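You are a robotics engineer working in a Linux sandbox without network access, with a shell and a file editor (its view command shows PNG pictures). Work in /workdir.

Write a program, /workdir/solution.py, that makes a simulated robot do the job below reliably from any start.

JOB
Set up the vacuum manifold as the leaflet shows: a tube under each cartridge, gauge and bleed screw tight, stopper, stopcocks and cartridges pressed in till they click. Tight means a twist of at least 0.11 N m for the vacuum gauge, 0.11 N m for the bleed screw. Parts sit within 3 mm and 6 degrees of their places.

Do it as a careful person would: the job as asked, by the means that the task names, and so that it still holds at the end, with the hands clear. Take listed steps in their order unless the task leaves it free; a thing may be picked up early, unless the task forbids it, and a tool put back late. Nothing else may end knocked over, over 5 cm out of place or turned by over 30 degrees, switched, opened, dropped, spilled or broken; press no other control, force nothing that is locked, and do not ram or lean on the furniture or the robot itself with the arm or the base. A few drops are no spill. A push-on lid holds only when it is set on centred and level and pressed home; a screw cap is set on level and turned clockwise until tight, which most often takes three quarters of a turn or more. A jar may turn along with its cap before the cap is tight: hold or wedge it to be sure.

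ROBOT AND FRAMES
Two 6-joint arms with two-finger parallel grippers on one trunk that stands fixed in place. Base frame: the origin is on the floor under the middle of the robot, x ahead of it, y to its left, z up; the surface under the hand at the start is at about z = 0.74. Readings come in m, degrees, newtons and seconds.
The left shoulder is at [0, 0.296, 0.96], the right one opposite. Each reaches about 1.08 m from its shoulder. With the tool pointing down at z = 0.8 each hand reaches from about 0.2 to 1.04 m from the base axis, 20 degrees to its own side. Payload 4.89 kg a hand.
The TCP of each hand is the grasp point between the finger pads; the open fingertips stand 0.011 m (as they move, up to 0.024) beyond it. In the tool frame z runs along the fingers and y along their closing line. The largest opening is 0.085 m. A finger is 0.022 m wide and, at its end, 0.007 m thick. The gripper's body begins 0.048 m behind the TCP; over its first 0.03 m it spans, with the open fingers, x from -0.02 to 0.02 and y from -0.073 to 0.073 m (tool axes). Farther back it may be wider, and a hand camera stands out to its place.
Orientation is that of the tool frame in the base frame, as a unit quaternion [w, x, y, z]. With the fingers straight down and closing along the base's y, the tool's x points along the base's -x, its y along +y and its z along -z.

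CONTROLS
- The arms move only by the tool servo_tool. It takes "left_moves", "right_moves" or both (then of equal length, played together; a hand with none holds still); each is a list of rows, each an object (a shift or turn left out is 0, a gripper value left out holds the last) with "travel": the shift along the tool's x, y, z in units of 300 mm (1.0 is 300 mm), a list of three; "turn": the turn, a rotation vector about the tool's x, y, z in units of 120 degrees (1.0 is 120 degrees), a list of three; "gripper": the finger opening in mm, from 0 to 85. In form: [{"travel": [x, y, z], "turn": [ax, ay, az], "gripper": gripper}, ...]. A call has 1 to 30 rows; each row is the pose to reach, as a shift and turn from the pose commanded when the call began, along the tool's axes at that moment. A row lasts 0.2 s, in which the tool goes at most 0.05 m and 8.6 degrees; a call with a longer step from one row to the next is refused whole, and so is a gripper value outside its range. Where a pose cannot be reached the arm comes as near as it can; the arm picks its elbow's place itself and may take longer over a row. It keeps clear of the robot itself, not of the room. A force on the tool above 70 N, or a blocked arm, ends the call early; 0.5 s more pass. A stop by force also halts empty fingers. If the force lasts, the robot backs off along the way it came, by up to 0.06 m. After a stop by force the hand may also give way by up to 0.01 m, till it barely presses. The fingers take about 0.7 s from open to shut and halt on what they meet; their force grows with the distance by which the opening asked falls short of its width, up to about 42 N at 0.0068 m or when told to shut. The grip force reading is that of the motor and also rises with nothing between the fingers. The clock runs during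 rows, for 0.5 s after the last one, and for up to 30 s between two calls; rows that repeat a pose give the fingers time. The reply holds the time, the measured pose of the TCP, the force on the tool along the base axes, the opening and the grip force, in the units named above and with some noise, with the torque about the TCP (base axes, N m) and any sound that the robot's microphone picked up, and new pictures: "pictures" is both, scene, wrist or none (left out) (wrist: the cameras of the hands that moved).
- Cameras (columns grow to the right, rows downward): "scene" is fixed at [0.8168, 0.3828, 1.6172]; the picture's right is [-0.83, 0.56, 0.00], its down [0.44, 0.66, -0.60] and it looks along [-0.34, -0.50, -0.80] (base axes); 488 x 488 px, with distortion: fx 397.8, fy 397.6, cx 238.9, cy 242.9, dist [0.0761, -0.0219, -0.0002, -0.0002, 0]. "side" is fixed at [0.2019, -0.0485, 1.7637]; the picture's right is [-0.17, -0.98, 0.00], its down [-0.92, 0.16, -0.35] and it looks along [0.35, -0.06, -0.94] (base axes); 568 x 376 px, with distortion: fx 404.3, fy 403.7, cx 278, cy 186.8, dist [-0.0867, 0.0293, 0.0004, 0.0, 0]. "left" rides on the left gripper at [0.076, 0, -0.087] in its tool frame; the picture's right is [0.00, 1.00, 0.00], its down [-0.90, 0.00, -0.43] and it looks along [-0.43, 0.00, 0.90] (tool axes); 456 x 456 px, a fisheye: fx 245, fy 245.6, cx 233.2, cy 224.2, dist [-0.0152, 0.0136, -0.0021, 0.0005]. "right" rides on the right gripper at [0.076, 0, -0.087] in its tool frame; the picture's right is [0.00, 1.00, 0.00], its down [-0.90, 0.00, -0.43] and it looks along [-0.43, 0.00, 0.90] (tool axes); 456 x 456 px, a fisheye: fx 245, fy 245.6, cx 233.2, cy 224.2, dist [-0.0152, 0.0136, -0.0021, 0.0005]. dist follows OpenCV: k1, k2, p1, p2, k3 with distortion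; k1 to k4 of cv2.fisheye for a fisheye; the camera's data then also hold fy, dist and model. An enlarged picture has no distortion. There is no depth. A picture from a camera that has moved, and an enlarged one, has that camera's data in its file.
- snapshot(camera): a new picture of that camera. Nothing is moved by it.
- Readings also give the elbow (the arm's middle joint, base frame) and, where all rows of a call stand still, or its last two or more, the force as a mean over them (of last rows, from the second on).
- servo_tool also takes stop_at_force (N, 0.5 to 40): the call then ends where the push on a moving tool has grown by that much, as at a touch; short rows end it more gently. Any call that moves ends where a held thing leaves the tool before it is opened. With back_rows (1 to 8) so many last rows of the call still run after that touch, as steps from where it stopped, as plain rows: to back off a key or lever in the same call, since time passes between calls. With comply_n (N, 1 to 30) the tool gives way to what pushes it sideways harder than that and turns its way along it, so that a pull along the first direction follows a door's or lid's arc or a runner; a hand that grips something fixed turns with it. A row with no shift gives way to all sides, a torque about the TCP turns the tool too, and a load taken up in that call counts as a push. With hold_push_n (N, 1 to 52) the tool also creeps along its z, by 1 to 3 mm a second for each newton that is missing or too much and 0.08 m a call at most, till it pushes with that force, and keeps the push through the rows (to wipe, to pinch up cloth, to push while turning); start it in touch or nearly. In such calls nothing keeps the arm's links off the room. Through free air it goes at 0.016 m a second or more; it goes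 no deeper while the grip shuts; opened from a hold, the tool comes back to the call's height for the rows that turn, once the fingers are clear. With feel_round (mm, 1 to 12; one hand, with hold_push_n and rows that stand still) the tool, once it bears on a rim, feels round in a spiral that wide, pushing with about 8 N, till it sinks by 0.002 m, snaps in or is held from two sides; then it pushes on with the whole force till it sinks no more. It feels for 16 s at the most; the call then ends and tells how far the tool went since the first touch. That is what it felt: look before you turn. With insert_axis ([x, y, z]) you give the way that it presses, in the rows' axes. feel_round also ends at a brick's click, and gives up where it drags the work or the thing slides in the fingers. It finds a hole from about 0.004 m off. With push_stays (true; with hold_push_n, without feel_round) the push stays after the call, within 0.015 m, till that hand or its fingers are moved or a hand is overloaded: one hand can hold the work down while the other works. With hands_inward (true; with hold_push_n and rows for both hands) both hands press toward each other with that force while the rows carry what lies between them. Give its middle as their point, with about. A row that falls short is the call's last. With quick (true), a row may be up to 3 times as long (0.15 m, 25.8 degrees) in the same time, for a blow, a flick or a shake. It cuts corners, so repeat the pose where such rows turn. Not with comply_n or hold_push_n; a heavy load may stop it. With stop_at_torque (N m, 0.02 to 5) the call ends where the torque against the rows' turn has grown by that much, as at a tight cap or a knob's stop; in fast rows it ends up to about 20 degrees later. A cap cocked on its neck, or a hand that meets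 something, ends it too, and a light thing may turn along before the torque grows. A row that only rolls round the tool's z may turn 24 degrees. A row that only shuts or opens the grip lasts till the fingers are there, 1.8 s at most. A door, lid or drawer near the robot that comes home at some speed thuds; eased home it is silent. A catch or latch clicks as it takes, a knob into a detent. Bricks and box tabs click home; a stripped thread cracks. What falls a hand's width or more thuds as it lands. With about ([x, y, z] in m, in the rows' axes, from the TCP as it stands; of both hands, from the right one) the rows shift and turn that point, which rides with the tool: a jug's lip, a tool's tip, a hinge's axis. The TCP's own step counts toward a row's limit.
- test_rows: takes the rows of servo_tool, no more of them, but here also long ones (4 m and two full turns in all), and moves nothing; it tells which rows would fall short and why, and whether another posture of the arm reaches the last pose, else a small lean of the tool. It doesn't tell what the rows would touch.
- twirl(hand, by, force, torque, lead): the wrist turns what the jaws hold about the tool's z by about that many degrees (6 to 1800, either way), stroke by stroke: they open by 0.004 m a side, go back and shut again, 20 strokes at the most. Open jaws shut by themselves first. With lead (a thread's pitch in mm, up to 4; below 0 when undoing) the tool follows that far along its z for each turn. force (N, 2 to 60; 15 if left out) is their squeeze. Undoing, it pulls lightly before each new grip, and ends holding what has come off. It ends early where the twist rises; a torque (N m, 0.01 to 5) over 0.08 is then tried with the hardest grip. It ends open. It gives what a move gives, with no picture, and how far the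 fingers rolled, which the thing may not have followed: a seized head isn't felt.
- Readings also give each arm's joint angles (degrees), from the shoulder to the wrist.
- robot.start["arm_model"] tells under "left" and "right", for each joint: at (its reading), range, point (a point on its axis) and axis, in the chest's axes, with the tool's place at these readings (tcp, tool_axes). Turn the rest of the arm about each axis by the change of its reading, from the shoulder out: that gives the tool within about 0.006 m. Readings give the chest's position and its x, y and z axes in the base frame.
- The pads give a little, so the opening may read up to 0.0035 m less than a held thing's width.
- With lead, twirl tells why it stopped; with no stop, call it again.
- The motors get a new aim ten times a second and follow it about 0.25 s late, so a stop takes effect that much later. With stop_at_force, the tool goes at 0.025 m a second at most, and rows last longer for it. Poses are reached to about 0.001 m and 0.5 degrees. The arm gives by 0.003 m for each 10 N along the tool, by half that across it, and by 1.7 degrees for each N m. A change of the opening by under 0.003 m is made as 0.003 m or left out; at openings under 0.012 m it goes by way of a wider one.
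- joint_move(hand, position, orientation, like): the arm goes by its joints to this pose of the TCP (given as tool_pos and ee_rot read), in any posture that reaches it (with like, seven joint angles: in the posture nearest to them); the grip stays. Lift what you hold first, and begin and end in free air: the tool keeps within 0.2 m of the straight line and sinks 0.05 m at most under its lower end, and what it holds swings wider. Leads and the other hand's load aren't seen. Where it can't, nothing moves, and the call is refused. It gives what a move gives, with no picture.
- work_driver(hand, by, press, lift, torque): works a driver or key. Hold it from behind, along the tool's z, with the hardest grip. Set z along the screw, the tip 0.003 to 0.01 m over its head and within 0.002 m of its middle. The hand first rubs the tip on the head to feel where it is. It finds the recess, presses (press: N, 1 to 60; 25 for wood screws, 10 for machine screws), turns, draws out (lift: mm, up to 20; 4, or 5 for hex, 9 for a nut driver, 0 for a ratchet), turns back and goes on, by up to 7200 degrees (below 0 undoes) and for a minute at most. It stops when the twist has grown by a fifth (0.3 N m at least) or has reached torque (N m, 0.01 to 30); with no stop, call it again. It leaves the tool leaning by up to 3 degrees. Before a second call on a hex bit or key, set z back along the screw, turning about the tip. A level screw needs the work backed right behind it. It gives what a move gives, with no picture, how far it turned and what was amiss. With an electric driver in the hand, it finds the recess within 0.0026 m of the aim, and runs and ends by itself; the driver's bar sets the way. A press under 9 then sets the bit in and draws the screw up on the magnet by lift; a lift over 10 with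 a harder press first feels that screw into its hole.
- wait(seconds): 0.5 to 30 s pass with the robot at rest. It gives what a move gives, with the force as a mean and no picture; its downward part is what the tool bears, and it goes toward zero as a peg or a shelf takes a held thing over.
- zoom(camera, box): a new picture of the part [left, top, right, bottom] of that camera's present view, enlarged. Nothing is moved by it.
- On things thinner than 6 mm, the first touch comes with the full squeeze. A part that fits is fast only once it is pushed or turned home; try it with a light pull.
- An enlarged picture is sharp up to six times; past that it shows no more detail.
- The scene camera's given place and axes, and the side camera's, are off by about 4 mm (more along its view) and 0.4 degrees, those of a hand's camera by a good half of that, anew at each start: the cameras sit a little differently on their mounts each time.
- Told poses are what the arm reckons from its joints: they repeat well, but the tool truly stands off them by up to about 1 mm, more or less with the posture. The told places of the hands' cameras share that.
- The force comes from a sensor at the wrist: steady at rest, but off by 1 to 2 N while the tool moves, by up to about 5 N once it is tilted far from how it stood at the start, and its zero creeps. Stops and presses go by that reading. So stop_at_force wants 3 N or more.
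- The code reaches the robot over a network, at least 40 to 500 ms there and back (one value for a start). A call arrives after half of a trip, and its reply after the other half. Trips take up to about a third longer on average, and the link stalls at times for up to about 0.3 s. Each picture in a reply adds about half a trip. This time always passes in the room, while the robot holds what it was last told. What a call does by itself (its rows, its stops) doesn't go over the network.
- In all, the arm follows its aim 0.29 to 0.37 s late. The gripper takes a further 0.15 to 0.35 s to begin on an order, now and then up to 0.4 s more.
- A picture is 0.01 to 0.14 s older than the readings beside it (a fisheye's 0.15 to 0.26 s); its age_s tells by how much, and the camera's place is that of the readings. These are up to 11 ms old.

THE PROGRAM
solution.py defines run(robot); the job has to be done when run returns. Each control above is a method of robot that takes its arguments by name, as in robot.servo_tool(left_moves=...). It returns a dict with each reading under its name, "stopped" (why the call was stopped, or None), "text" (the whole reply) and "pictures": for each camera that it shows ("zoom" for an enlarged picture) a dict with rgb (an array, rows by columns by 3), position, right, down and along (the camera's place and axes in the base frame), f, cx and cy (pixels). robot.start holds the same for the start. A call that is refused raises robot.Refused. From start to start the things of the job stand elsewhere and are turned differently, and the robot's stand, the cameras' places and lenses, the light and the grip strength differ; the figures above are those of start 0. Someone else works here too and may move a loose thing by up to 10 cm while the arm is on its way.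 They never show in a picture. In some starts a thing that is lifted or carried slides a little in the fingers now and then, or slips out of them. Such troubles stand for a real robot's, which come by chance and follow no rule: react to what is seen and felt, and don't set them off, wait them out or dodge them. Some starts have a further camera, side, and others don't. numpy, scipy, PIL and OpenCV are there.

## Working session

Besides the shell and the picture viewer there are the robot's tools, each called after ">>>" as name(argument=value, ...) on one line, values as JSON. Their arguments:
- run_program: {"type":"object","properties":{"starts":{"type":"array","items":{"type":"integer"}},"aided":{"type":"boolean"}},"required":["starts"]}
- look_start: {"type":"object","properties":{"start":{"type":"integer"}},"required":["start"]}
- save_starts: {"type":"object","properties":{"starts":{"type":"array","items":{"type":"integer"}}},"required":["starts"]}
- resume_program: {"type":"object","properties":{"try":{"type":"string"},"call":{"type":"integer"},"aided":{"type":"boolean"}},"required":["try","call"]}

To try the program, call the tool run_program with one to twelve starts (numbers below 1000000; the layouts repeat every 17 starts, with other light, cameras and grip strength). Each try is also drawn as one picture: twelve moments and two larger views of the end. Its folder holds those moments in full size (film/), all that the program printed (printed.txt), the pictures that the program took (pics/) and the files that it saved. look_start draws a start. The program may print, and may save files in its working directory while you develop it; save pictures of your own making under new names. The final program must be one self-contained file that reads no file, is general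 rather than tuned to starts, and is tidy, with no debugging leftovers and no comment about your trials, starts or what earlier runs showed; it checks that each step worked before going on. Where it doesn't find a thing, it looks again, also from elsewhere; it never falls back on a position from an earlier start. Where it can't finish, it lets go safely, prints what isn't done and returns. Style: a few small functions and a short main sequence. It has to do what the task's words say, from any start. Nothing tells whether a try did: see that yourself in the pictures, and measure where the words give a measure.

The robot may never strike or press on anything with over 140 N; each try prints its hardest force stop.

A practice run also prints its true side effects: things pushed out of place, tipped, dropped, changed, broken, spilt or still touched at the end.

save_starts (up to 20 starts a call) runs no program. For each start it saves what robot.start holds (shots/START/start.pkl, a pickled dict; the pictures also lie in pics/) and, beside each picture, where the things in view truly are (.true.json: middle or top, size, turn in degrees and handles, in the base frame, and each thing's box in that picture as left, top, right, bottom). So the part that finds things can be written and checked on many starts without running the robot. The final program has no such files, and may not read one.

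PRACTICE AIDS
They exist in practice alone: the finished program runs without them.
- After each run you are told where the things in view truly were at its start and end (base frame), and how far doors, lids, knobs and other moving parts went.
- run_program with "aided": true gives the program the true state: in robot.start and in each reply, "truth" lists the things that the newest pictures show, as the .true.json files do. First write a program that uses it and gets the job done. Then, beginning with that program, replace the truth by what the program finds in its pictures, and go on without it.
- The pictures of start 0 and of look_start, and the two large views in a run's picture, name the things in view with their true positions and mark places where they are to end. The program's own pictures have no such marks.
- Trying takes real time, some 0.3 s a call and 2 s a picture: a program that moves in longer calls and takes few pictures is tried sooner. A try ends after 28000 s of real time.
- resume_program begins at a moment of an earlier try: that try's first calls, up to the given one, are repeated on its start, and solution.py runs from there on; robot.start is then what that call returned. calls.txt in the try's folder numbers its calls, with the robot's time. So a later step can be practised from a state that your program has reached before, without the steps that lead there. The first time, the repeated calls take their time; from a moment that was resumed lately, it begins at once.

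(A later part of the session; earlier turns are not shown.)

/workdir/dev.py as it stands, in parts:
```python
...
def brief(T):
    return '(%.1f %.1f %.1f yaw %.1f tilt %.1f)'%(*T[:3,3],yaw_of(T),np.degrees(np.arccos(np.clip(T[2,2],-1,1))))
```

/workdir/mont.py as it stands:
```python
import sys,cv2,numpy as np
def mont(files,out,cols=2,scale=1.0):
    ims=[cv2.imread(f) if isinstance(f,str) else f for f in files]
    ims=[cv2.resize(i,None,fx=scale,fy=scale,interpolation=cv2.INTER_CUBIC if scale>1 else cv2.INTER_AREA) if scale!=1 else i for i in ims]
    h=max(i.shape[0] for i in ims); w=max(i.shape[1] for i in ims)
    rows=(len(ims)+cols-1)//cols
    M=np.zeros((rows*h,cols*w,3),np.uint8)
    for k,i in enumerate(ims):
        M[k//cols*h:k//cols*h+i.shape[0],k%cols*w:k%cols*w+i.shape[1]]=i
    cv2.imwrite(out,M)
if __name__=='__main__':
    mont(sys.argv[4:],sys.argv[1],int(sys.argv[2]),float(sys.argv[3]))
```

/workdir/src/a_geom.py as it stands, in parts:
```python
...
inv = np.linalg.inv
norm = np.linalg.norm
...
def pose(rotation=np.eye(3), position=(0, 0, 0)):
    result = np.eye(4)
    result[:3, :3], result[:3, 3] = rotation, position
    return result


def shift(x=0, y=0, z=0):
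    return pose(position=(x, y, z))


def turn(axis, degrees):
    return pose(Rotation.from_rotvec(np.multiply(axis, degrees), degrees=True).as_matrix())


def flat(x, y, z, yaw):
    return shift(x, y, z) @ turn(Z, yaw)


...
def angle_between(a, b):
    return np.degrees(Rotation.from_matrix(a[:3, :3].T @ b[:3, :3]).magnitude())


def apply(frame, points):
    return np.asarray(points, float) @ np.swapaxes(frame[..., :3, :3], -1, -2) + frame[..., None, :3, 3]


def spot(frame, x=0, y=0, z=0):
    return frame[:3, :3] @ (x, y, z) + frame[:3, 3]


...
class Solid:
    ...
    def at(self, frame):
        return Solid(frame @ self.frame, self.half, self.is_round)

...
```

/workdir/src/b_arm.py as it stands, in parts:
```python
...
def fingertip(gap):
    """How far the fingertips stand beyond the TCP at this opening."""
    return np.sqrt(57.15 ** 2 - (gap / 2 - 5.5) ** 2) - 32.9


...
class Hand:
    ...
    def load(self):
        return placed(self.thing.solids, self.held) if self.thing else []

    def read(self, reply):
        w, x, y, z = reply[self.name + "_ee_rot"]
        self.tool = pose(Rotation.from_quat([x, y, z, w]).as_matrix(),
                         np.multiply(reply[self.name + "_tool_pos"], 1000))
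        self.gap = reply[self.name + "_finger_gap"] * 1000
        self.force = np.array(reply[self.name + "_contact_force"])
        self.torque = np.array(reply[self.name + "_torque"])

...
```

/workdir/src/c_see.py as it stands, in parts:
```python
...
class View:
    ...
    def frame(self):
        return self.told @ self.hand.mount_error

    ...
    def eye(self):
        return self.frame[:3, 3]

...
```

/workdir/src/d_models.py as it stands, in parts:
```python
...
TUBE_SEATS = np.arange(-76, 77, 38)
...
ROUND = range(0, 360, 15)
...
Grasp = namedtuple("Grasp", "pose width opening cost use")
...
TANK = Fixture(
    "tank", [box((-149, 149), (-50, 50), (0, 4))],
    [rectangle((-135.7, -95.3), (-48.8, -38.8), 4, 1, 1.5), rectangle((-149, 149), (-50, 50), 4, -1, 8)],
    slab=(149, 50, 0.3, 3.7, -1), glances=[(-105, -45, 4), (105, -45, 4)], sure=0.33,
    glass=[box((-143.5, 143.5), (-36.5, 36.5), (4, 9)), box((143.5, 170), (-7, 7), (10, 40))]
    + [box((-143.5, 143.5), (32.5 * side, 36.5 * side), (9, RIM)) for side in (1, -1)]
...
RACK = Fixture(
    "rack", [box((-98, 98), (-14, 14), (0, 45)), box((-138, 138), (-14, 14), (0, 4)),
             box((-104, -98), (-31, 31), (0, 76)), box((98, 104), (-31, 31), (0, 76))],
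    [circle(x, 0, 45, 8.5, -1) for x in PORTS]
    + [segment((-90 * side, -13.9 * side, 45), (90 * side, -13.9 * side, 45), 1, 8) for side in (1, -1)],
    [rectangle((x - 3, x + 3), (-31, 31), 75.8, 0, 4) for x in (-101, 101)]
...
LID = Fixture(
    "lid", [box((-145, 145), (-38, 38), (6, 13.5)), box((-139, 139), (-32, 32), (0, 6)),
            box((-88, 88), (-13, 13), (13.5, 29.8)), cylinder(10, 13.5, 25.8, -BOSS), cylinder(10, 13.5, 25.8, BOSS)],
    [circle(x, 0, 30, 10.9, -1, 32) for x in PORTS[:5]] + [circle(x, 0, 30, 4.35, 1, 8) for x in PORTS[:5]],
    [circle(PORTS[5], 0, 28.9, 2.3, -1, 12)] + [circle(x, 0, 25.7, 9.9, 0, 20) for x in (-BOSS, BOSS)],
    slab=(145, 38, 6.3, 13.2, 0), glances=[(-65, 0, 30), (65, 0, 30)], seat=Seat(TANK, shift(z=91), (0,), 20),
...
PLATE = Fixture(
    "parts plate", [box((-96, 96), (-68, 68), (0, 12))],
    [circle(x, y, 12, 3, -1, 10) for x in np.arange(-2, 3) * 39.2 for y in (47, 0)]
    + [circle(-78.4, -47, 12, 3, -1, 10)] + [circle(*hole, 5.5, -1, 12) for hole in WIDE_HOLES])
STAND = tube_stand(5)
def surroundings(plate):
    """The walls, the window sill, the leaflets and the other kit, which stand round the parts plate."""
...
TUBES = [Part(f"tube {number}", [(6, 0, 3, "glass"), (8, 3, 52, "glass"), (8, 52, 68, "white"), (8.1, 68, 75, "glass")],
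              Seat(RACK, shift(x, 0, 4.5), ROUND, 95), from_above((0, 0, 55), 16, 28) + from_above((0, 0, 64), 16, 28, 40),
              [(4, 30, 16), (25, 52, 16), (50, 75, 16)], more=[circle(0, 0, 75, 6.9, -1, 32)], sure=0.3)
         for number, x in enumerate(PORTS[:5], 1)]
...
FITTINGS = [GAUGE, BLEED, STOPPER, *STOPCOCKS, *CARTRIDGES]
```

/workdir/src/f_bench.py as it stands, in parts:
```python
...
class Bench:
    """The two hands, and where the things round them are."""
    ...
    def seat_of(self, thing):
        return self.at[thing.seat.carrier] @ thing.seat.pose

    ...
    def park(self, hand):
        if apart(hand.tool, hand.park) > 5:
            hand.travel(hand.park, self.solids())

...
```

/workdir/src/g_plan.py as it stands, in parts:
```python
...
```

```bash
    grasps = []
    for (low, high, width), lean, depth in itertools.product(part.holds, range(-90, 91, 15), (3, 4.5, 5.5, 7, 11, 15)):
        slant = turn(Y, lean - 90)
        across, _, along = apply(slant, pad).T
        sink = -depth - across.min()
        beside, on_axis = along[np.abs(across + sink) < girth], along[np.abs(across + sink) < 0.7]
        for offset in (high - beside.max(), low + 1 - beside.min()):
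            contact = min(high, on_axis.max() + offset) - max(low, on_axis.min() + offset)
            if contact > 4.5:
                grasps.append(Grasp(shift(sink, 0, offset) @ slant @ shift(z=-fingertip(width)), width, width + 10,
                                    40 / contact + 30 / min(depth, 8) + 30 / width,
                                    "pass" if beside.max() + offset < free_from else "shift"))
    for depth, aside in itertools.product((3, 5, 7), (0, -4, 4, -7.5, 7.5)):
        tip = shift(-depth, aside, part.length / 2) @ turn(Y, -90) @ turn(Z, 90)
        grasps.append(Grasp(tip @ shift(z=-fingertip(part.length)), part.length, min(85, part.length + 11),
                            10 + abs(aside) + 30 / depth, "shift"))
    return grasps


def all_grasps(thing, frame):
    """The grasps on a thing that come from above as it lies."""
    grasps = list(thing.tops)
    if isinstance(thing, Part):
        up = np.degrees(np.arctan2(frame[2, 1], frame[2, 0]))
        rolls = ROUND[::2] if abs(frame[2, 2]) > 0.7 else (0, -12, 12, -25, 25, -40, 40)
        grasps += [grasp._replace(pose=turn(Z, up + roll) @ grasp.pose @ flip)
                   for roll in rolls for flip in (np.eye(4), turn(Z, 180)) for grasp in side_grasps(thing)]
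    return [grasp for grasp in grasps if frame[2, :3] @ grasp.pose[:3, 2] < -0.6]


def grasp_room(thing, frame, grasp, solids):
    """The clearance of the fingers from other things as they come and shut; below 0 if they don't get there."""
    tool, own = frame @ grasp.pose, placed(thing.solids, frame)
    least = gripper_room(tool, grasp.opening, solids)
    if least < 0 or gripper_room(tool, grasp.width + 1, own) < 0.2:
        return -1
    for back in (0, 8, 18, 30):
        if gripper_room(tool @ shift(z=-back), grasp.opening, own) < 1:
            return -1
        least = min(least, gripper_room(tool @ shift(z=-back), grasp.opening, solids))
    return least


def placement(bench, hand, thing, held, opening):
    """The best pose of the tool with the thing in its seat, or None. The camera looks along the row."""
    seat, solids = bench.seat_of(thing), bench.solids(without=thing)
    toward = bench.at[thing.seat.carrier][:3, 0] * (-1 if thing is BLEED else 1)
    tools = [seat @ turn(Z, yaw) @ inv(held) for yaw in thing.seat.yaws]
    tools.sort(key=lambda tool: angle_between(tool, hand.park) - 200 * tool[:3, 0] @ toward)
    for margin, tool in itertools.product((2.5, 0.5), tools):
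        if (hand.arm_fits(tool, solids) and hand.arm_fits(shift(z=thing.seat.rise + 20) @ tool, solids)
                and gripper_room(tool, opening, solids) > margin):
            return tool
    return None


def meeting(bench, giver, part, held, width):
    """A grasp for the other hand and a pose of the part at which that can take it over, or None."""
    taker, giving, solids = giver.other, inv(held), bench.solids(without=part)
    fingers = placed(gripper(round(width)) + gripper(round(width + 10))[:4], giving)
    toward, tank = bench.at[part.seat.carrier][:3, 0], bench.at[TANK][:3, 3]
    options = []
    for grasp in part.tops:
        seated = bench.seat_of(part) @ grasp.pose
        options.append((grasp.cost + 25 * abs(grasp.pose[:3, 1] @ giving[:3, 1])
                        - (10 * seated[:3, 0] @ toward if part.fin else 0), grasp))
    for _, grasp in sorted(options, key=lambda option: option[0]):
        if (min(gripper_room(grasp.pose, gap, fingers) for gap in (grasp.width, grasp.opening)) < 1
                or gripper_room(grasp.pose, grasp.width + 1, part.solids) < 0.2
                or placement(bench, taker, part, inv(grasp.pose), grasp.opening) is None):
            continue
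        facing = (giving[:3, 2] - grasp.pose[:3, 2]) * giver.chain.side
        upright = inv(frame_along(facing, giving[:3, 2] + grasp.pose[:3, 2], part.middle))
        for height, ahead, roll, swing in itertools.product(
                (100, 150, 220), (-170, -230), (0, 25, -25, 60, -60, 90, -90, 180), (0, 25, -25)):
            place = np.array([tank[0] + ahead, -40, TABLE + height])
            frame = shift(*place) @ turn(Z, swing) @ turn(Y, -roll) @ frame_along(Y, -Z) @ upright
            give, take = frame @ giving, frame @ grasp.pose
            ends = [(giver, give), (giver, give @ shift(z=-HOVER)), (taker, take), (taker, take @ shift(z=-2 * HOVER))]
            if (all(hand.chain.reaches(tool) for hand, tool in ends)
                    and all(hand.arm_fits(tool, solids) and gripper_room(tool, 40, solids) > 20 for hand, tool in ends)
                    and taker.arm_fits(take, giver.arm(give))):
                return grasp, frame
    return None


def choose_grasp(bench, thing):
    """The hand and the grasp that suit a thing best as it lies."""
    frame = bench.at[thing]
    lowest = apply(frame, skin(thing.solids))[:, 2].min()
    level = lowest if isinstance(thing, Part) and abs(lowest - TABLE) < 4 else TABLE
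    solids = bench.solids(without=thing, level=level - 0.5)
    table, others = solids[:1], solids[1:]
    options = []
    for grasp in all_grasps(thing, frame):
        tool = frame @ grasp.pose
        if apply(tool, skin(gripper(round(grasp.width, 1))[:4]))[:, 2].min() > level + 0.8:
            options += [(grasp.cost + effort(hand, tool) + 0.5 * (180 - tilt_of(tool)), hand, grasp)
                        for hand in bench.hands if hand.chain.reaches(tool)]
    options.sort(key=lambda option: option[0])

    @functools.cache
    def room(index):
        _, hand, grasp = options[index]
        tool, near = frame @ grasp.pose, solids + hand.other.arm(hand.other.park)
        if not all(hand.arm_fits(tool @ shift(z=-back), near) for back in (0, HOVER)):
            return -1
        return grasp_room(thing, frame, grasp, others) if gripper_room(tool, grasp.opening, table) > 1 else -1

    for use, margin in (("seat", 2.5), ("seat", 1), ("pass", 2.5), ("pass", 1.2), ("shift", 2.5), ("shift", 0.3)):
        for index, (_, hand, grasp) in enumerate(options):
            if grasp.use != use or room(index) < margin:
                continue
            if (use == "seat" and placement(bench, hand, thing, inv(grasp.pose), grasp.opening) is not None
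                    or use == "pass" and meeting(bench, hand, thing, inv(grasp.pose), grasp.width) or use == "shift"):
                note('plan', thing.name, hand.name, use, 'w', grasp.width, 'room', float(room(index)), brief(frame @ grasp.pose))  # DEV
                return hand, grasp
    raise Trouble(f"no grasp reaches the {thing.name}")
E
cat > src/h_work.py <<'E'
# ---------------------------------------------------------------- handling

def glance(hand, thing, frame):
    width = thing.length + 50 if isinstance(thing, Part) else 150
    return [hand.look(spot(frame, *point), width) for point in thing.glances]


def look_twice(hand, thing, frame, hover, solids):
    """Pictures of a thing from the hover pose and, for a small part, from beside that too."""
    views = glance(hand, thing, frame)
    for aside in ((0, 30), (0, -30), (30, 0), (-30, 0), (0, 0)) if isinstance(thing, Part) else ():
        second = hover @ shift(*aside, -15)
        if hand.arm_fits(second, solids) and gripper_room(second, hand.gap, solids) > 8:
            hand.line(second)
            return views + glance(hand, thing, frame)
    return views


def measure(bench, hand, thing, hover):
    """Measures a loose thing from close by. If it is not there, it is forgotten."""
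    frame = bench.at[thing]
    views = look_twice(hand, thing, frame, hover, bench.solids())
    guesses, slack, hiders = [frame], UPRIGHT, []
    if thing in TUBES and thing not in bench.last_seen:
        slack, hiders = (3, 3, 1, 1, 1, 0), placed(STAND.solids, bench.at[STAND])
    elif isinstance(thing, Part):
        slack, hiders = ANY_WAY, placed(PLATE.solids, bench.at[PLATE])
        lowest = apply(frame, skin(thing.solids))[:, 2].min()
        _, fresh = sight_part(views[0], thing, views[0].on_level(views[0].project(middle_of(thing, frame)), lowest)[0])
        guesses += [fresh] * (fresh is not None)
    fits = [fit(views, thing, guess, slack, hiders=hiders, axes=guess @ shift(*thing.middle)) for guess in guesses]
    frame, score = max(fits, key=lambda item: item[1])
    note('measure', thing.name, [round(s, 2) for _, s in fits], brief(frame), 'was', brief(bench.at[thing]))  # DEV
    show(views, thing, frame)  # DEV
    if score < thing.sure:
        if thing in TUBES and thing not in bench.last_seen:
            del bench.at[thing]
        else:
            bench.forget(thing)
        raise Trouble(f"the {thing.name} is not where it was")
    bench.at[thing] = frame


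def check_hold(bench, hand):
    """Notices when the fingers have lost their thing."""
    if hand.thing and hand.gap < max(hand.grasp.width - 9, 0.3):
        thing, hand.thing = hand.thing, None
        bench.last_seen[thing] = middle_of(thing, hand.tool @ hand.held)
        raise Trouble(f"the {thing.name} slipped from the fingers")


def measure_held(bench, hand):
    """Measures how the thing sits between the fingers."""
    check_hold(bench, hand)
    thing, frame = hand.thing, hand.tool @ hand.held
    views = glance(hand, thing, frame)
    pad = spot(hand.tool, z=fingertip(hand.gap) - 8)
    axes = frame_along(frame[:3, 2], np.cross(hand.tool[:3, 1], frame[:3, 2]), pad)
    spin = 0.7 if isinstance(thing, Fixture) else 10 * bool(thing.fin)
    best, score = fit(views, thing, frame, (1, 0.3, 1, 0.7, 1.5, spin), (2.5, 1.5, 0.8, 0.5), axes=axes)
    note('held', thing.name, float(score), delta(axes, frame, best))  # DEV
    for drop in (0, 4, 8):
        slid, rival = fit(views, thing, shift(z=-drop) @ frame, (4, 0.3, 4, 1, 12, 3 * spin), axes=axes)
        if rival > score + 0.08:
            best, score = slid, rival
            note('  slid', drop, float(score), delta(axes, frame, best))  # DEV
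    show(views, thing, best)  # DEV
    hand.held = inv(hand.tool) @ best


def close_on(hand, thing, frame, grasp):
    """Brings the open fingers round a thing and shuts them."""
    goal = frame @ grasp.pose
    hand.line(goal @ shift(z=-HOVER), gap=grasp.opening)
    hand.line(goal @ shift(z=-8), step=5, rest=0, stop_at_force=8)
    if apart(hand.tool, goal) < 11:
        hand.line(goal, step=2, stop_at_force=6)
    if apart(hand.tool, goal) < 2.5 and grasp.width - 4 < hand.grip(0) < grasp.width + 2:
        hand.thing, hand.grasp, hand.held = thing, grasp, inv(hand.tool) @ frame
        return
    hand.grip(grasp.opening)
    hand.line(goal @ shift(z=-HOVER))
    raise Trouble(f"the fingers did not close on the {thing.name}")


def let_go(hand, back=HOVER):
    hand.thing = None
    hand.grip(hand.grasp.opening)
    hand.line(hand.tool @ shift(z=-back), step=12)


def pick_up(bench, thing):
    """Finds a thing, measures it from close by, takes it and lifts it. Gives the hand that holds it."""
    find(bench, thing)
    hand, grasp = choose_grasp(bench, thing)
    for _ in range(4):
        hover = bench.at[thing] @ grasp.pose @ shift(z=-HOVER)
        bench.go(hand, hover, grasp.opening + 10)
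        measure(bench, hand, thing, hover)
        looker, (hand, grasp) = hand, choose_grasp(bench, thing)
        better = bench.at[thing] @ grasp.pose @ shift(z=-HOVER)
        if hand is looker and apart(better, hover) < 15 and angle_between(better, hover) < 20:
            break
    else:
        raise Trouble(f"the {thing.name} does not measure the same twice")
    close_on(hand, thing, bench.at[thing], grasp)
    del bench.at[thing]
    hand.line(shift(z=40 if thing in TUBES else 14) @ hand.tool, step=6, rest=0)
    hand.line(hand.tool @ shift(z=-HOVER), step=15)
    check_hold(bench, hand)
    return hand


def hand_over(bench, giver):
    """Passes a part to the other hand, which takes it from its top end. Gives that hand."""
    part, taker = giver.thing, giver.other
    measure_held(bench, giver)
    plan = meeting(bench, giver, part, giver.held, giver.grasp.width)
    if not plan:
        set_down(bench, giver)
        raise Trouble(f"the {part.name} can't be passed as it is held")
    grasp, frame = plan
    bench.go(giver, frame @ inv(giver.held))
    measure_held(bench, giver)
    frame = giver.tool @ giver.held
    hover = frame @ grasp.pose @ shift(z=-max(HOVER, part.length - 15))
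    bench.go(taker, hover, grasp.opening + 10)
    fingers = placed(gripper(round(giver.gap)), giver.tool)
    views = look_twice(taker, part, frame, hover, bench.solids() + fingers)
    frame, score = fit(views, part, frame, (3, 3, 3, 1.5, 1.5, 4 * bool(part.fin)), hiders=fingers,
                       axes=frame @ shift(*part.middle))
    note('offered', part.name, float(score), delta(frame, giver.tool @ giver.held, frame))  # DEV
    show(views, part, frame)  # DEV
    check_hold(bench, giver)
    if score < part.sure:
        raise Trouble(f"the {part.name} is not seen in the other hand")
    close_on(taker, part, frame, grasp)
    let_go(giver)
    check_hold(bench, taker)
    return taker


def set_down(bench, hand):
    """Lays what the hand holds on a free part of the table."""
    thing, solids = hand.thing, bench.solids()
    now, points = hand.tool @ hand.held, skin(thing.solids)
    axis = now[:3, 2] * (1, 1, 0) if abs(now[2, 2]) < 0.9 else now[2, 2] * Z
    level = frame_along(axis, now[:3, 0]) @ shift(*-thing.middle)
    level = shift(z=TABLE - apply(level, points)[:, 2].min()) @ level
    places = [bench.at[PLATE][:3, 3] * (1, 1, 0) + (x, y, 0) for x in range(-250, 0, 40) for y in range(0, 500, 40)]
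    places.sort(key=lambda place: norm(place[:2] - hand.tool[:2, 3]))
    for margin, place, yaw in itertools.product((45, 20), places, (0, 45, -45, 90, -90)):
        frame = shift(*place) @ turn(Z, yaw) @ level
        goal = frame @ inv(hand.held)
        if (clearance(apply(frame, points), solids[1:]) > margin and hand.arm_fits(goal, solids)
                and gripper_room(goal, hand.grasp.opening, solids[1:]) > 10):
            bench.go(hand, shift(z=40) @ goal)
            hand.line(shift(z=-3) @ goal, step=2, stop_at_force=4)
            check_hold(bench, hand)
            bench.at[thing] = frame
            bench.last_seen[thing] = middle_of(thing, frame)
            return let_go(hand)
    raise Trouble(f"there is no room to lay the {thing.name} down")


def measure_carrier(bench, hand, carrier):
    """Measures the tank, rack or lid from where the hand is, and finds it anew if it has been moved."""
    frame = bench.at[carrier]
    views = glance(hand, carrier, frame)
    hiders = hand.body()[-len(hand.load):] if hand.thing else []
    hiders += [solid for thing in bench.seated if thing in FITTINGS for solid in placed(thing.solids, bench.at[thing])]
    frame, score = fit(views, carrier, frame, UPRIGHT, (6, 4, 2.5, 1.5, 0.8, 0.5), hiders)
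    note('carrier', carrier.name, float(score), brief(frame), delta(frame, bench.at[carrier], frame))  # DEV
    show(views, carrier, frame)  # DEV
    if score < carrier.sure:
        find_fixtures(bench, [carrier], frame[:3, 3], near=True)
        raise Trouble(f"the {carrier.name} is not where it was")
    bench.update(carrier, frame)


def aim(bench, hand):
    """Carries a thing over its seat and measures both. Gives the tool's pose with the thing seated."""
    thing, carrier = hand.thing, hand.thing.seat.carrier
    goal = placement(bench, hand, thing, hand.held, hand.grasp.opening)
    if goal is None:
        set_down(bench, hand)
        raise Trouble(f"the {thing.name} can't be seated as it is held")
    yaw = inv(bench.seat_of(thing)) @ goal @ hand.held
    over = shift(z=thing.seat.rise) @ goal
    if carrier is TANK:
        eye = spot(inv(bench.at[TANK]) @ over @ CAMERA)
        bench.go(hand, shift(*bench.at[TANK][:3, 1] * ((-76 if thing is RACK else -160) - eye[1]) + 15 * Z) @ over)
        measure_carrier(bench, hand, carrier)
        hand.line(shift(z=thing.seat.rise) @ bench.seat_of(thing) @ yaw @ inv(hand.held))
    else:
        bench.go(hand, over)
        measure_carrier(bench, hand, carrier)
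    measure_held(bench, hand)
    return bench.seat_of(thing) @ yaw @ inv(hand.held)


def height_over(hand, goal):
    return hand.tool[2, 3] - goal[2, 3]


def set_in(bench, hand, goal):
    """Lowers a thing till it stands on its seat."""
    if height_over(hand, goal) > 30:
        hand.line(shift(z=8) @ goal, step=5, rest=0, stop_at_force=6)
    if height_over(hand, goal) < 30:
        hand.line(shift(z=-4) @ goal, step=1.5, stop_at_force=5)
    note('set in', hand.thing.name, float(height_over(hand, goal)))  # DEV
    check_hold(bench, hand)
    if height_over(hand, goal) > 3:
        raise Trouble(f"the {hand.thing.name} caught on its way in")


def press_on(bench, hand, goal):
    set_in(bench, hand, goal)
    hand.servo([hand.tool] * 6, hold_push_n=20)


def click_in(bench, hand, goal):
    """Feeds a stem into its port and presses till it clicks."""
    heard = hand.line(shift(z=-1) @ goal, step=1.5, stop_at_force=5)["text"]
    note('touch', hand.thing.name, float(height_over(hand, goal)))  # DEV
    if height_over(hand, goal) > 6.5:
        heard += hand.servo([hand.tool] * 10, hold_push_n=32, feel_round=3)["text"]
    if "click" not in heard:
        heard += hand.servo([hand.tool] * 12, hold_push_n=32)["text"]
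    note('pressed', hand.thing.name, float(height_over(hand, goal)), "click" in heard)  # DEV
    check_hold(bench, hand)
    if "click" not in heard:
        raise Trouble(f"the {hand.thing.name} did not click")


def screw_in(bench, hand, goal):
    """Sets a thread into its boss and turns it till it is tight."""
    hand.line(shift(z=-1) @ goal, step=1.5, stop_at_force=5)
    note('touch', hand.thing.name, float(height_over(hand, goal)))  # DEV
    for _ in range(3):
        reply = hand.call("twirl", hand=hand.name, by=1080, force=25, torque=0.16, lead=1.5)
        note('twirled', hand.thing.name, float(height_over(hand, goal)))  # DEV
        if reply["stopped"]:
            return


def put_in(bench, hand, fasten):
    """Puts what the hand holds into its seat, fastens it, lets go and looks how it sits."""
    thing, goal = hand.thing, aim(bench, hand)
    over = shift(z=thing.seat.rise) @ goal
    hand.settle(shift(z=-7) @ over)
    try:
        fasten(bench, hand, goal)
    except Trouble:
        hand.line(shift(z=over[2, 3] - hand.tool[2, 3]) @ hand.tool, step=8)
        raise
    bench.at[thing] = hand.tool @ hand.held
    let_go(hand, 55)
    bench.seated.append(thing)
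    views = glance(hand, thing, goal @ hand.held)
    frame, score = fit(views, thing, goal @ hand.held, UPRIGHT if isinstance(thing, Fixture) else (2, 2, 2, 3, 3, 10))
    note('seated', thing.name, float(score), delta(frame, goal @ hand.held, frame))  # DEV
    show(views, thing, frame)  # DEV
    bench.at[thing] = frame if isinstance(thing, Fixture) else bench.seat_of(thing)


def install(bench, thing, fasten):
    """Gets one thing from wherever it is into its seat."""
    hand = next((hand for hand in bench.hands if hand.thing is thing), None) or pick_up(bench, thing)
    if hand.grasp.use == "shift":
        return set_down(bench, hand)
    put_in(bench, hand_over(bench, hand) if hand.grasp.use == "pass" else hand, fasten)
E
cat > src/z_main.py <<'E'
# ---------------------------------------------------------------- the job

STEPS = [(RACK, set_in), *((tube, set_in) for tube in TUBES), (LID, press_on), (GAUGE, screw_in), (BLEED, screw_in),
         *((part, click_in) for part in (STOPPER, *STOPCOCKS, *CARTRIDGES))]


def do_step(bench, thing, fasten):
    for _ in range(6):
        try:
            for hand in bench.hands:
                check_hold(bench, hand)
            install(bench, thing, fasten)
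        except Trouble as trouble:
            print(f"{thing.name}: {trouble}")
            note('TROUBLE', trouble)  # DEV
        if thing in bench.seated:
            return
    raise Trouble(f"the {thing.name} could not be put in")


def run(robot):
    bench = Bench(robot)
    try:
        if not restore(bench):  # DEV
            calibrate(bench)
            find_everything_large(bench)
        for thing, fasten in STEPS:
            if thing in bench.seated: continue  # DEV
            checkpoint(bench, thing)  # DEV
            do_step(bench, thing, fasten)
    except Trouble as trouble:
        print("Stopped:", trouble)
    for hand in bench.hands:
        bench.park(hand)
    print("Not done:", ", ".join(thing.name for thing, _ in STEPS if thing not in bench.seated) or "nothing")
E
cat >> devhooks.py <<'E'
STOP=None
def delta(axes,a,b):
    "b against a in axes"
    d=inv(axes)@b@inv(a)@axes
    return 'd[%.1f %.1f %.1f | %.1f %.1f %.1f]'%(*d[:3,3],*Rotation.from_matrix(d[:3,:3]).as_rotvec(degrees=True))
def show(views,thing,frame):
    with open('fits.pkl','ab') as f: pickle.dump(dict(views=[v.number for v in views],thing=thing.name,frame=frame),f)
def _things(): return {t.name:t for t in [TANK,RACK,LID,PLATE,STAND,*TUBES,*FITTINGS]}
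def checkpoint(bench,thing):
    st=dict(n=_S['n'],at={t.name:f for t,f in bench.at.items()},last={t.name:f for t,f in bench.last_seen.items()},seated=[t.name for t in bench.seated],decoys=bench.decoys,mount=[h.mount_error for h in bench.hands])
    pickle.dump(st,open('state_%s.pkl'%thing.name.replace(' ','_'),'wb'))
    note('=====',thing.name,'call',_S['n'],'t',float(_S['t']))
    if STOP==thing.name: raise Trouble('dev stop')
def restore(bench):
    if not STATE: return False
    st=pickle.loads(base64.b64decode(STATE)); T=_things(); _S['n']=st['n']
    bench.at={T[n]:f for n,f in st['at'].items()}; bench.last_seen={T[n]:f for n,f in st['last'].items()}
    bench.seated=[T[n] for n in st['seated']]; bench.decoys=st['decoys']
    for h,m in zip(bench.hands,st['mount']): h.mount_error=m
    bench.room=surroundings(bench.at[PLATE]); return True
E
cat > build.py <<'E'
"""python3 build.py [final | exp/file.py | -] [state.pkl] [stop=name]"""
import glob,sys,base64,re
args=[a for a in sys.argv[1:] if '=' not in a]; opts=dict(a.split('=') for a in sys.argv[1:] if '=' in a)
what=args[0] if args else '-'
files=sorted(glob.glob('/workdir/src/[a-z]_*.py'))
text='\n\n\n'.join(open(f).read().strip('\n') for f in files)+'\n'
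if what=='final':
    text=''.join(l for l in text.splitlines(True) if not l.rstrip().endswith('# DEV'))
else:
    text+='\n\n'+open('/workdir/devhooks.py').read()
    if len(args)>1: text+='\nSTATE=%r\n'%base64.b64encode(open(args[1],'rb').read())
    if 'stop' in opts: text+='\nSTOP=%r\n'%opts['stop'].replace('_',' ')
    if what!='-': text+='\n\n'+open(what).read()
compile(text,'solution.py','exec')
open('/workdir/solution.py','w').write(text)
print(len(text.splitlines()),'lines')
E
python3 build.py - stop=gauge; python3 -c "
import pickle; s=pickle.load(open('shots/0/start.pkl','rb')); print(s.keys())"
```

```text
1475 lines
dict_keys(['stopped', 'text', 'time_s', 'left_tool_pos', 'left_ee_rot', 'left_contact_force', 'left_torque', 'left_finger_gap', 'left_grip_force', 'left_joint angles', 'left_elbow', 'right_tool_pos', 'right_ee_rot', 'right_contact_force', 'right_torque', 'right_finger_gap', 'right_grip_force', 'right_joint angles', 'right_elbow', 'chest position', 'chest axes', 'pictures', 'arm_model'])
```

```bash
cd /workdir && cat >> dev.py <<'E'
class FakeRobot:
    def __init__(s,start): s.start=pickle.load(open(f'/workdir/shots/{start%17}/start.pkl','rb'))
def fakebench(start=0):
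    b=Bench(FakeRobot(start))
    for h in b.hands: h.tool=h.park.copy()
    return b
def things(): return {t.name:t for t in [TANK,RACK,LID,PLATE,STAND,*TUBES,*FITTINGS]}
def loadstate(path,start=0):
    st=pickle.load(open(path,'rb')); T=things(); b=fakebench(start)
    b.at={T[n]:f for n,f in st['at'].items()}; b.seated=[T[n] for n in st['seated']]; b.room=surroundings(b.at[PLATE]); return b
E
cat > t_plan.py <<'E'
from dev import *
import dev
dev.note=lambda *a:print('   ',*a)
b=fakebench(0)
b.at[PLATE]=flat(636,-307,740,0); b.room=surroundings(b.at[PLATE])
b.at[TANK]=flat(616,-15,740,-92); b.at[RACK]=flat(723,-24,740,-91); b.at[LID]=flat(498,-24,740,-87); b.at[STAND]=flat(620,200,740,0)
for t,x in zip(TUBES,TUBE_SEATS): b.at[t]=b.at[STAND]@shift(x,0,4)
def ly(x,y,z,yaw,roll=0): return flat(x,y,z,yaw)@turn(Y,89.5)@turn(Z,roll)
P={'red cartridge':ly(441,-419,747.5,79),'yellow stopcock':ly(400.8,-144.6,746.5,-70,70),'green cartridge':ly(497,-236.7,747.5,9),'blue stopcock':ly(559.7,-453.9,746.5,-7,70),
'purple cartridge':ly(534.8,-382.9,747.5,-35),'gauge':flat(436,-281.5,740,0),'stopper':ly(498.7,-337,746.5,99.8),'red stopcock':ly(770.5,-333.3,746.5,162,-70),'bleed screw':flat(676,-430,740,0),
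'green stopcock':ly(728,-429,746.5,-46,70),'blue cartridge':ly(700.7,-194,747.5,-40),'purple stopcock':ly(681,-234,746.5,90,70),'yellow cartridge':ly(805.8,-143,747.5,71)}
T=things()
for n,f in P.items(): b.at[T[n]]=f
for t in [RACK,*TUBES,LID,*FITTINGS]:
    t0=time.time()
    try:
        h,g=choose_grasp(b,t)
        if g.use=='pass':
            g2,f=meeting(b,h,t,inv(g.pose),g.width); print('      meet',brief(f@g.pose),brief(f@g2.pose),g2.width)
        else: g2=g; h=h.other
        if g.use!='shift': print('      put',brief(placement(b,h.other,t,inv(g2.pose),g2.opening)))
    except Trouble as e: print(e)
    print(t.name,'%.1fs'%(time.time()-t0))
    b.at[t]=b.seat_of(t); b.seated.append(t)
E
python3 t_plan.py
```

```text
    plan rack right seat w 6 room 52.00853332172229 (721.2 -125.0 817.2 yaw 179.0 tilt 180.0)
      put (612.5 -115.9 826.2 yaw 178.0 tilt 180.0)
rack 0.1s
    plan tube 1 left seat w 16 room 22.313812651491098 (544.0 200.0 823.2 yaw 180.0 tilt 180.0)
      put (618.4 55.0 832.7 yaw -107.0 tilt 180.0)
tube 1 0.8s
    plan tube 2 left seat w 16 room 19.596477634704772 (582.0 200.0 823.2 yaw 180.0 tilt 180.0)
      put (617.5 27.0 832.7 yaw -107.0 tilt 180.0)
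tube 2 0.7s
    plan tube 3 left seat w 16 room 20.156298614271154 (620.0 200.0 823.2 yaw 180.0 tilt 180.0)
      put (616.5 -1.0 832.7 yaw -107.0 tilt 180.0)
tube 3 0.8s
    plan tube 4 left seat w 16 room 21.414181188465875 (658.0 200.0 823.2 yaw 180.0 tilt 180.0)
      put (615.5 -29.0 832.7 yaw -107.0 tilt 180.0)
tube 4 0.7s
    plan tube 5 left seat w 16 room 27.58093656792778 (696.0 200.0 823.2 yaw 180.0 tilt 180.0)
      put (614.5 -57.0 832.7 yaw -107.0 tilt 180.0)
tube 5 0.7s
    plan lid right seat w 26 room 9.883409238976162 (498.0 -24.0 780.3 yaw 93.0 tilt 180.0)
      put (616.0 -15.0 871.3 yaw 88.0 tilt 180.0)
lid 0.1s
    plan gauge right seat w 40 room 29.07856818732085 (436.0 -281.5 786.4 yaw 180.0 tilt 180.0)
      put (620.2 103.9 893.4 yaw -107.0 tilt 180.0)
gauge 0.4s
    plan bleed screw right shift w 27 room 28.071020644015995 (674.5 -429.1 782.7 yaw 150.0 tilt 165.0)
bleed screw 0.6s
    plan stopper right pass w 4.3 room 14.927723877266297 (499.3 -340.6 766.1 yaw 99.8 tilt 179.5)
      meet (446.0 -65.6 842.2 yaw 90.0 tilt 135.0) (446.0 -22.2 857.8 yaw -0.0 tilt 135.0) 13
      put (613.6 -85.0 890.2 yaw -107.0 tilt 180.0)
stopper 0.3s
no grasp reaches the red stopcock
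red stopcock 0.9s
    plan yellow stopcock right pass w 4.3 room 70.0 (399.5 -141.2 766.1 yaw 110.0 tilt 179.5)
      meet (446.0 -68.7 839.0 yaw -90.0 tilt 135.0) (442.7 -22.5 855.8 yaw -117.2 tilt 135.0) 20
      put (614.0 27.1 893.1 yaw -92.0 tilt 180.0)
yellow stopcock 0.2s
    plan green stopcock right pass w 4.3 room 27.355182144142336 (721.4 -422.1 768.1 yaw 134.0 tilt 164.5)
      meet (446.0 -74.5 840.8 yaw -90.0 tilt 127.5) (442.7 -20.6 853.4 yaw -120.9 tilt 127.5) 20
      put (613.0 -0.9 893.1 yaw -92.0 tilt 180.0)
green stopcock 0.2s
    plan blue stopcock right pass w 4.3 room 14.553916515523415 (560.4 -449.1 769.2 yaw 169.8 tilt 161.3)
      meet (446.0 -68.9 840.4 yaw -90.0 tilt 142.5) (442.5 -25.3 858.4 yaw -100.0 tilt 142.5) 20
      put (612.0 -28.9 893.1 yaw -92.0 tilt 180.0)
blue stopcock 0.2s
no grasp reaches the purple stopcock
purple stopcock 1.9s
    plan red cartridge right pass w 15.5 room 52.74247182536698 (444.4 -401.5 764.9 yaw -101.0 tilt 179.5)
      meet (446.0 -65.2 839.1 yaw -90.0 tilt 135.0) (446.0 -26.4 853.6 yaw -0.0 tilt 135.0) 15.5
      put (618.4 55.0 933.7 yaw -107.0 tilt 180.0)
red cartridge 0.5s
    plan yellow cartridge right pass w 15.5 room 17.499613944564558 (812.2 -124.5 766.9 yaw -109.0 tilt 165.5)
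      meet (446.0 -65.5 838.4 yaw -90.0 tilt 142.5) (446.0 -28.3 855.2 yaw -71.3 tilt 142.5) 15.5
      put (617.5 27.0 933.7 yaw -107.0 tilt 180.0)
yellow cartridge 0.6s
    plan green cartridge right pass w 15.5 room 11.243099078914383 (514.6 -233.9 764.9 yaw -171.0 tilt 179.5)
      meet (446.0 -65.2 839.1 yaw -90.0 tilt 135.0) (446.0 -26.4 853.6 yaw -0.0 tilt 135.0) 15.5
      put (616.5 -1.0 933.7 yaw -107.0 tilt 180.0)
green cartridge 0.5s
    plan blue cartridge right pass w 15.5 room 2.512479655119135 (714.4 -205.5 764.9 yaw 140.0 tilt 179.5)
      meet (446.0 -65.2 839.1 yaw -90.0 tilt 135.0) (446.0 -26.4 853.6 yaw -0.0 tilt 135.0) 15.5
      put (615.5 -29.0 933.7 yaw -107.0 tilt 180.0)
blue cartridge 0.4s
    plan purple cartridge right shift w 15.5 room 2.862303585965977 (564.2 -403.5 765.0 yaw 145.0 tilt 179.5)
purple cartridge 2.8s
```

```bash
cd /workdir && cat > ed.py <<'E'
def sub(p,a,b):
    p='/workdir/'+p
    s=open(p).read(); assert s.count(a)==1,(p,a,s.count(a)); open(p,'w').write(s.replace(a,b))
def between(p,a,b,new):
    "replace from the start of a up to (not including) b"
    p='/workdir/'+p
    s=open(p).read(); assert s.count(a)==1,(p,a,s.count(a)); i=s.index(a); j=s.index(b,i+1) if b else len(s)
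    open(p,'w').write(s[:i]+new+s[j:])
E
python3 - <<'E'
from ed import *
between('src/g_plan.py','@functools.cache\ndef side_grasps','def grasp_room','''@functools.cache
def grasps_across(part, low, high, width):
    """Grasps on a stretch of a part that come from its +x side, square or at a slant."""
    pad = np.array([(x, 0, z) for x in range(-11, 12) for z in range(-37, 1)])
    girth = max(section[0] for section in part.sections) + 1.5
    free_from = max(spot(grasp.pose, z=fingertip(grasp.width))[2] for grasp in part.tops) - 1
    grasps = []
    for lean, depth in itertools.product(range(-90, 91, 15), (3, 4.5, 5.5, 7, 11, 15)):
        slant = turn(Y, lean - 90)
        across, _, along = apply(slant, pad).T
        sink = -depth - across.min()
        beside, on_axis = along[np.abs(across + sink) < girth], along[np.abs(across + sink) < 0.7]
        for offset in (high - beside.max(), low + 1 - beside.min()):
            contact = min(high, on_axis.max() + offset) - max(low, on_axis.min() + offset)
            if contact > 4.5:
                grasps.append(Grasp(shift(sink, 0, offset) @ slant @ shift(z=-fingertip(width)), width, width + 10,
                                    40 / contact + 30 / min(depth, 8) + 30 / width,
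                                    "pass" if beside.max() + offset < free_from else "shift"))
    return grasps


def grasps_by_ends(part):
    return [Grasp(shift(-depth, aside, part.length / 2) @ turn(Y, -90) @ turn(Z, 90) @ shift(z=-fingertip(part.length)),
                  part.length, min(85, part.length + 11), 10 + abs(aside) + 30 / depth, "shift")
            for depth in (3, 5, 7) for aside in (0, -4, 4, -7.5, 7.5)]


def grasps_over_fin(part):
    """Grasps across body and fin of a stopcock that rests on both."""
    return [grasp._replace(pose=turn(Z, 110 * side) @ shift(y=-3.4 * side) @ grasp.pose, cost=grasp.cost + 40)
            for side in (1, -1) for high in (22, 27.5) for grasp in grasps_across(part, 12, high, 20)
            if grasp.pose[0, 2] < -0.99 and spot(grasp.pose, z=fingertip(20))[0] < -5]


def all_grasps(thing, frame):
    """The grasps on a thing that come from above as it lies."""
    grasps = list(thing.tops)
    if isinstance(thing, Part):
        up = np.degrees(np.arctan2(frame[2, 1], frame[2, 0]))
        rolls = ROUND[::2] if abs(frame[2, 2]) > 0.7 else (0, -12, 12, -25, 25, -40, 40)
        sides = [grasp for hold in thing.holds for grasp in grasps_across(thing, *hold)] + grasps_by_ends(thing)
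        sides = [grasp._replace(pose=spin @ grasp.pose) for spin in (turn(Z, up + roll) for roll in rolls) for grasp in sides]
        sides += grasps_over_fin(thing) if thing.fin else []
        grasps += [grasp._replace(pose=grasp.pose @ flip) for flip in (np.eye(4), turn(Z, 180)) for grasp in sides]
    return [grasp for grasp in grasps if frame[2, :3] @ grasp.pose[:3, 2] < -0.6]


''')
sub('src/g_plan.py','angle_between(tool, hand.park) - 200 * tool[:3, 0] @ toward','angle_between(tool, hand.park) + 200 * norm(tool[:3, 0] - toward)')
E
python3 t_plan.py | grep -A3 stopcock | grep -v '^--' | head -40; python3 build.py - stop=gauge
```

```text
no grasp reaches the red stopcock
red stopcock 1.1s
    plan yellow stopcock right pass w 4.3 room 70.0 (399.5 -141.2 766.1 yaw 110.0 tilt 179.5)
      meet (446.0 -68.7 839.0 yaw -90.0 tilt 135.0) (442.7 -22.5 855.8 yaw -117.2 tilt 135.0) 20
      put (614.0 27.1 893.1 yaw -92.0 tilt 180.0)
yellow stopcock 0.2s
    plan green stopcock right pass w 4.3 room 27.355182144142336 (721.4 -422.1 768.1 yaw 134.0 tilt 164.5)
      meet (446.0 -74.5 840.8 yaw -90.0 tilt 127.5) (442.7 -20.6 853.4 yaw -120.9 tilt 127.5) 20
      put (613.0 -0.9 893.1 yaw -92.0 tilt 180.0)
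green stopcock 0.2s
    plan blue stopcock right pass w 4.3 room 14.553916515523415 (560.4 -449.1 769.2 yaw 169.8 tilt 161.3)
      meet (446.0 -68.9 840.4 yaw -90.0 tilt 142.5) (442.5 -25.3 858.4 yaw -100.0 tilt 142.5) 20
      put (612.0 -28.9 893.1 yaw -92.0 tilt 180.0)
blue stopcock 0.2s
    plan purple stopcock right pass w 20 room 4.972793461940654 (677.6 -223.2 765.2 yaw -90.0 tilt 179.5)
      meet (442.6 -57.7 848.5 yaw -90.0 tilt 135.0) (446.0 -14.7 865.3 yaw -161.8 tilt 135.0) 13
      put (614.5 -57.0 905.2 yaw -137.0 tilt 180.0)
purple stopcock 1.1s
    plan red cartridge right pass w 15.5 room 52.74247182536698 (444.4 -401.5 764.9 yaw -101.0 tilt 179.5)
      meet (446.0 -65.2 839.1 yaw -90.0 tilt 135.0) (446.0 -26.4 853.6 yaw -0.0 tilt 135.0) 15.5
      put (618.4 55.0 933.7 yaw -92.0 tilt 180.0)
1486 lines
```

>>> run_program(starts=[0,5,15])

```text
start 0: the program ran to its end; ended at 281 s after 184 calls; force stops 0; side effects: spe tube1 is still touched; picture: runs/010_start0/film.png
truly, at the start (base frame, m): manifold tank middle [0.616, -0.025, 0.788], turned -92.0 degrees; collection rack middle [0.723, -0.024, 0.778], turned -91.0 degrees; manifold lid middle [0.498, -0.024, 0.755], turned -87.0 degrees; collection tube middle [0.484, 0.203, 0.781], turned -93.0 degrees; collection tube middle [0.522, 0.201, 0.781], turned -93.0 degrees; collection tube middle [0.56, 0.198, 0.781], turned -93.0 degrees; collection tube middle [0.598, 0.196, 0.781], turned -93.0 degrees; collection tube middle [0.636, 0.194, 0.781], turned -93.0 degrees; red stopcock middle [0.752, -0.328, 0.745], turned -109.0 degrees; red cartridge middle [0.448, -0.382, 0.749], turned -104.0 degrees; yellow stopcock middle [0.408, -0.158, 0.745],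 turned 19.0 degrees; yellow cartridge middle [0.814, -0.105, 0.749], turned -107.0 degrees; green stopcock middle [0.742, -0.437, 0.745], turned 43.0 degrees; green cartridge middle [0.532, -0.228, 0.749], turned -171.0 degrees; blue stopcock middle [0.576, -0.449, 0.745], turned 83.0 degrees; blue cartridge middle [0.727, -0.219, 0.749], turned 52.0 degrees
truly, at the end (base frame, m): manifold tank middle [0.616, -0.025, 0.788], turned -92.0 degrees; collection rack middle [0.617, -0.014, 0.787], turned -92.0 degrees; manifold lid middle [0.498, -0.024, 0.755], turned -87.0 degrees; collection tube middle [0.401, 0.341, 1.059], turned 0.0 degrees; collection tube middle [0.618, 0.0, 0.791], turned -47.0 degrees; collection tube middle [0.617, -0.028, 0.791], turned -64.0 degrees; collection tube middle [0.617, -0.056, 0.791], turned -64.0 degrees; collection tube middle [0.616, -0.084, 0.791], turned 178.0 degrees; red stopcock middle [0.752, -0.328, 0.745], turned -109.0 degrees; red cartridge middle [0.448, -0.382, 0.749], turned -104.0 degrees; yellow stopcock middle [0.408, -0.158, 0.745], turned 19.0 degrees; yellow cartridge middle [0.814, -0.105, 0.749], turned -107.0 degrees; green stopcock middle [0.742, -0.437, 0.745], turned 43.0 degrees; green cartridge middle [0.532, -0.228, 0.749], turned -171.0 degrees; blue stopcock middle [0.576, -0.449, 0.745], turned 83.0 degrees; blue cartridge middle [0.727, -0.219, 0.749], turned 52.0 degrees
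tube 5: the tube 5 is not where it was
tube 5: the rack is not where it was
tube 5: the rack is not where it was
tube 5: the rack is not where it was
tube 5: the rack is not where it was
tube 5: the rack is not where it was
Stopped: the tube 5 could not be put in
Not done: tube 5, lid, gauge, bleed screw, stopper, red stopcock, yellow stopcock, green stopcock, blue stopcock, purple stopcock, red cartridge, yellow cartridge, green cartridge, blue cartridge, purple cartridge

start 5: the program ran to its end; ended at 525 s after 212 calls; force stops 0; side effects: spe cartridge red is still touched; picture: runs/010_start5/film.png
truly, at the start (base frame, m): manifold tank middle [0.611, -0.04, 0.788], turned -91.0 degrees; collection rack middle [0.819, -0.006, 0.778], turned 42.0 degrees; manifold lid middle [0.423, 0.082, 0.755], turned -82.0 degrees; collection tube middle [0.661, 0.168, 0.781], turned -66.0 degrees; collection tube middle [0.696, 0.184, 0.781], turned -66.0 degrees; collection tube middle [0.731, 0.199, 0.781], turned -66.0 degrees; collection tube middle [0.765, 0.215, 0.781], turned -66.0 degrees; collection tube middle [0.8, 0.23, 0.781], turned -66.0 degrees; red stopcock middle [0.432, -0.158, 0.745], turned -142.0 degrees; red cartridge middle [0.46, -0.233, 0.749], turned 117.0 degrees; yellow stopcock middle [0.699, -0.43, 0.745], turned 32.0 degrees; yellow cartridge middle [0.558, -0.453, 0.749], turned 16.0 degrees; green stopcock middle [0.333, -0.244, 0.745], turned 114.0 degrees; green cartridge middle [0.501, -0.345, 0.749], turned -92.0 degrees; blue stopcock middle [0.476, -0.149, 0.745], turned 163.0 degrees; blue cartridge middle [0.464, -0.413, 0.749], turned -177.0 degrees
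truly, at the end (base frame, m): manifold tank middle [0.611, -0.04, 0.788], turned -91.0 degrees; collection rack middle [0.611, -0.031, 0.787], turned 89.0 degrees; manifold lid middle [0.423, 0.082, 0.755], turned -82.0 degrees; collection tube middle [0.613, 0.039, 0.791], turned 16.0 degrees; collection tube middle [0.612, 0.011, 0.791], turned -64.0 degrees; collection tube middle [0.611, -0.017, 0.791], turned -64.0 degrees; collection tube middle [0.611, -0.045, 0.791], turned -64.0 degrees; collection tube middle [0.707, -0.019, 0.748], turned -11.0 degrees; red stopcock middle [0.432, -0.158, 0.745], turned -142.0 degrees; red cartridge middle [0.398, 0.34, 1.069], turned 77.0 degrees; yellow stopcock middle [0.699, -0.43, 0.745], turned 32.0 degrees; yellow cartridge middle [0.558, -0.453, 0.749], turned 16.0 degrees; green stopcock middle [0.333, -0.244, 0.745], turned 114.0 degrees; green cartridge middle [0.501, -0.345, 0.749], turned -92.0 degrees; blue stopcock middle [0.476, -0.149, 0.745], turned 163.0 degrees; blue cartridge middle [0.464, -0.413, 0.749], turned -177.0 degrees
rack: the rack is not where it was
tube 5: the left arm was stopped on its way
tube 5: the tube 5 slipped from the fingers
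tube 5: the rack is not where it was
tube 5: the rack is not where it was
tube 5: the rack is not where it was
tube 5: the rack is not where it was
Stopped: the tube 5 could not be put in
Not done: tube 5, lid, gauge, bleed screw, stopper, red stopcock, yellow stopcock, green stopcock, blue stopcock, purple stopcock, red cartridge, yellow cartridge, green cartridge, blue cartridge, purple cartridge

start 15: the program ran to its end; ended at 141 s after 87 calls; force stops 0; side effects: spe rack is still touched; picture: runs/010_start15/film.png
truly, at the start (base frame, m): manifold tank middle [0.818, -0.022, 0.788], turned -88.0 degrees; collection rack middle [0.926, -0.037, 0.778], turned -89.0 degrees; manifold lid middle [0.647, 0.144, 0.755], turned 104.0 degrees; collection tube middle [0.796, 0.222, 0.781], turned -97.0 degrees; collection tube middle [0.833, 0.217, 0.781], turned -97.0 degrees; collection tube middle [0.871, 0.213, 0.781], turned -97.0 degrees; collection tube middle [0.909, 0.208, 0.781], turned -97.0 degrees; collection tube middle [0.947, 0.204, 0.781], turned -97.0 degrees; red stopcock middle [0.704, -0.245, 0.745], turned 99.0 degrees; red cartridge middle [0.595, -0.255, 0.749], turned -158.0 degrees; yellow stopcock middle [0.665, -0.098, 0.745], turned 177.0 degrees; yellow cartridge middle [0.946, -0.295, 0.749], turned -94.0 degrees; green stopcock middle [0.996, 0.064, 0.745], turned 124.0 degrees; green cartridge middle [0.892, -0.394, 0.749], turned 177.0 degrees; blue stopcock middle [0.723, -0.15, 0.745], turned -71.0 degrees; blue cartridge middle [0.6, -0.104, 0.749], turned -25.0 degrees
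truly, at the end (base frame, m): manifold tank middle [0.818, -0.023, 0.788], turned -88.0 degrees; collection rack middle [0.399, 0.442, 1.058], turned 90.0 degrees; manifold lid middle [0.647, 0.144, 0.755], turned 104.0 degrees; collection tube middle [0.796, 0.222, 0.781], turned -97.0 degrees; collection tube middle [0.833, 0.217, 0.781], turned -97.0 degrees; collection tube middle [0.871, 0.213, 0.781], turned -97.0 degrees; collection tube middle [0.909, 0.208, 0.781], turned -97.0 degrees; collection tube middle [0.947, 0.204, 0.781], turned -97.0 degrees; red stopcock middle [0.704, -0.245, 0.745], turned 99.0 degrees; red cartridge middle [0.595, -0.255, 0.749], turned -158.0 degrees; yellow stopcock middle [0.675, -0.087, 0.745], turned -167.0 degrees; yellow cartridge middle [0.946, -0.295, 0.749], turned -94.0 degrees; green stopcock middle [0.996, 0.064, 0.745], turned 124.0 degrees; green cartridge middle [0.892, -0.394, 0.749], turned 177.0 degrees; blue stopcock middle [0.723, -0.15, 0.745], turned -71.0 degrees; blue cartridge middle [0.596, -0.113, 0.749], turned -116.0 degrees
rack: the rack caught on its way in
rack: the rack caught on its way in
rack: the rack can't be seated as it is held
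rack: the rack is not where it was
rack: the rack caught on its way in
rack: the rack caught on its way in
Stopped: the rack could not be put in
Not done: rack, tube 1, tube 2, tube 3, tube 4, tube 5, lid, gauge, bleed screw, stopper, red stopcock, yellow stopcock, green stopcock, blue stopcock, purple stopcock, red cartridge, yellow cartridge, green cartridge, blue cartridge, purple cartridge
```

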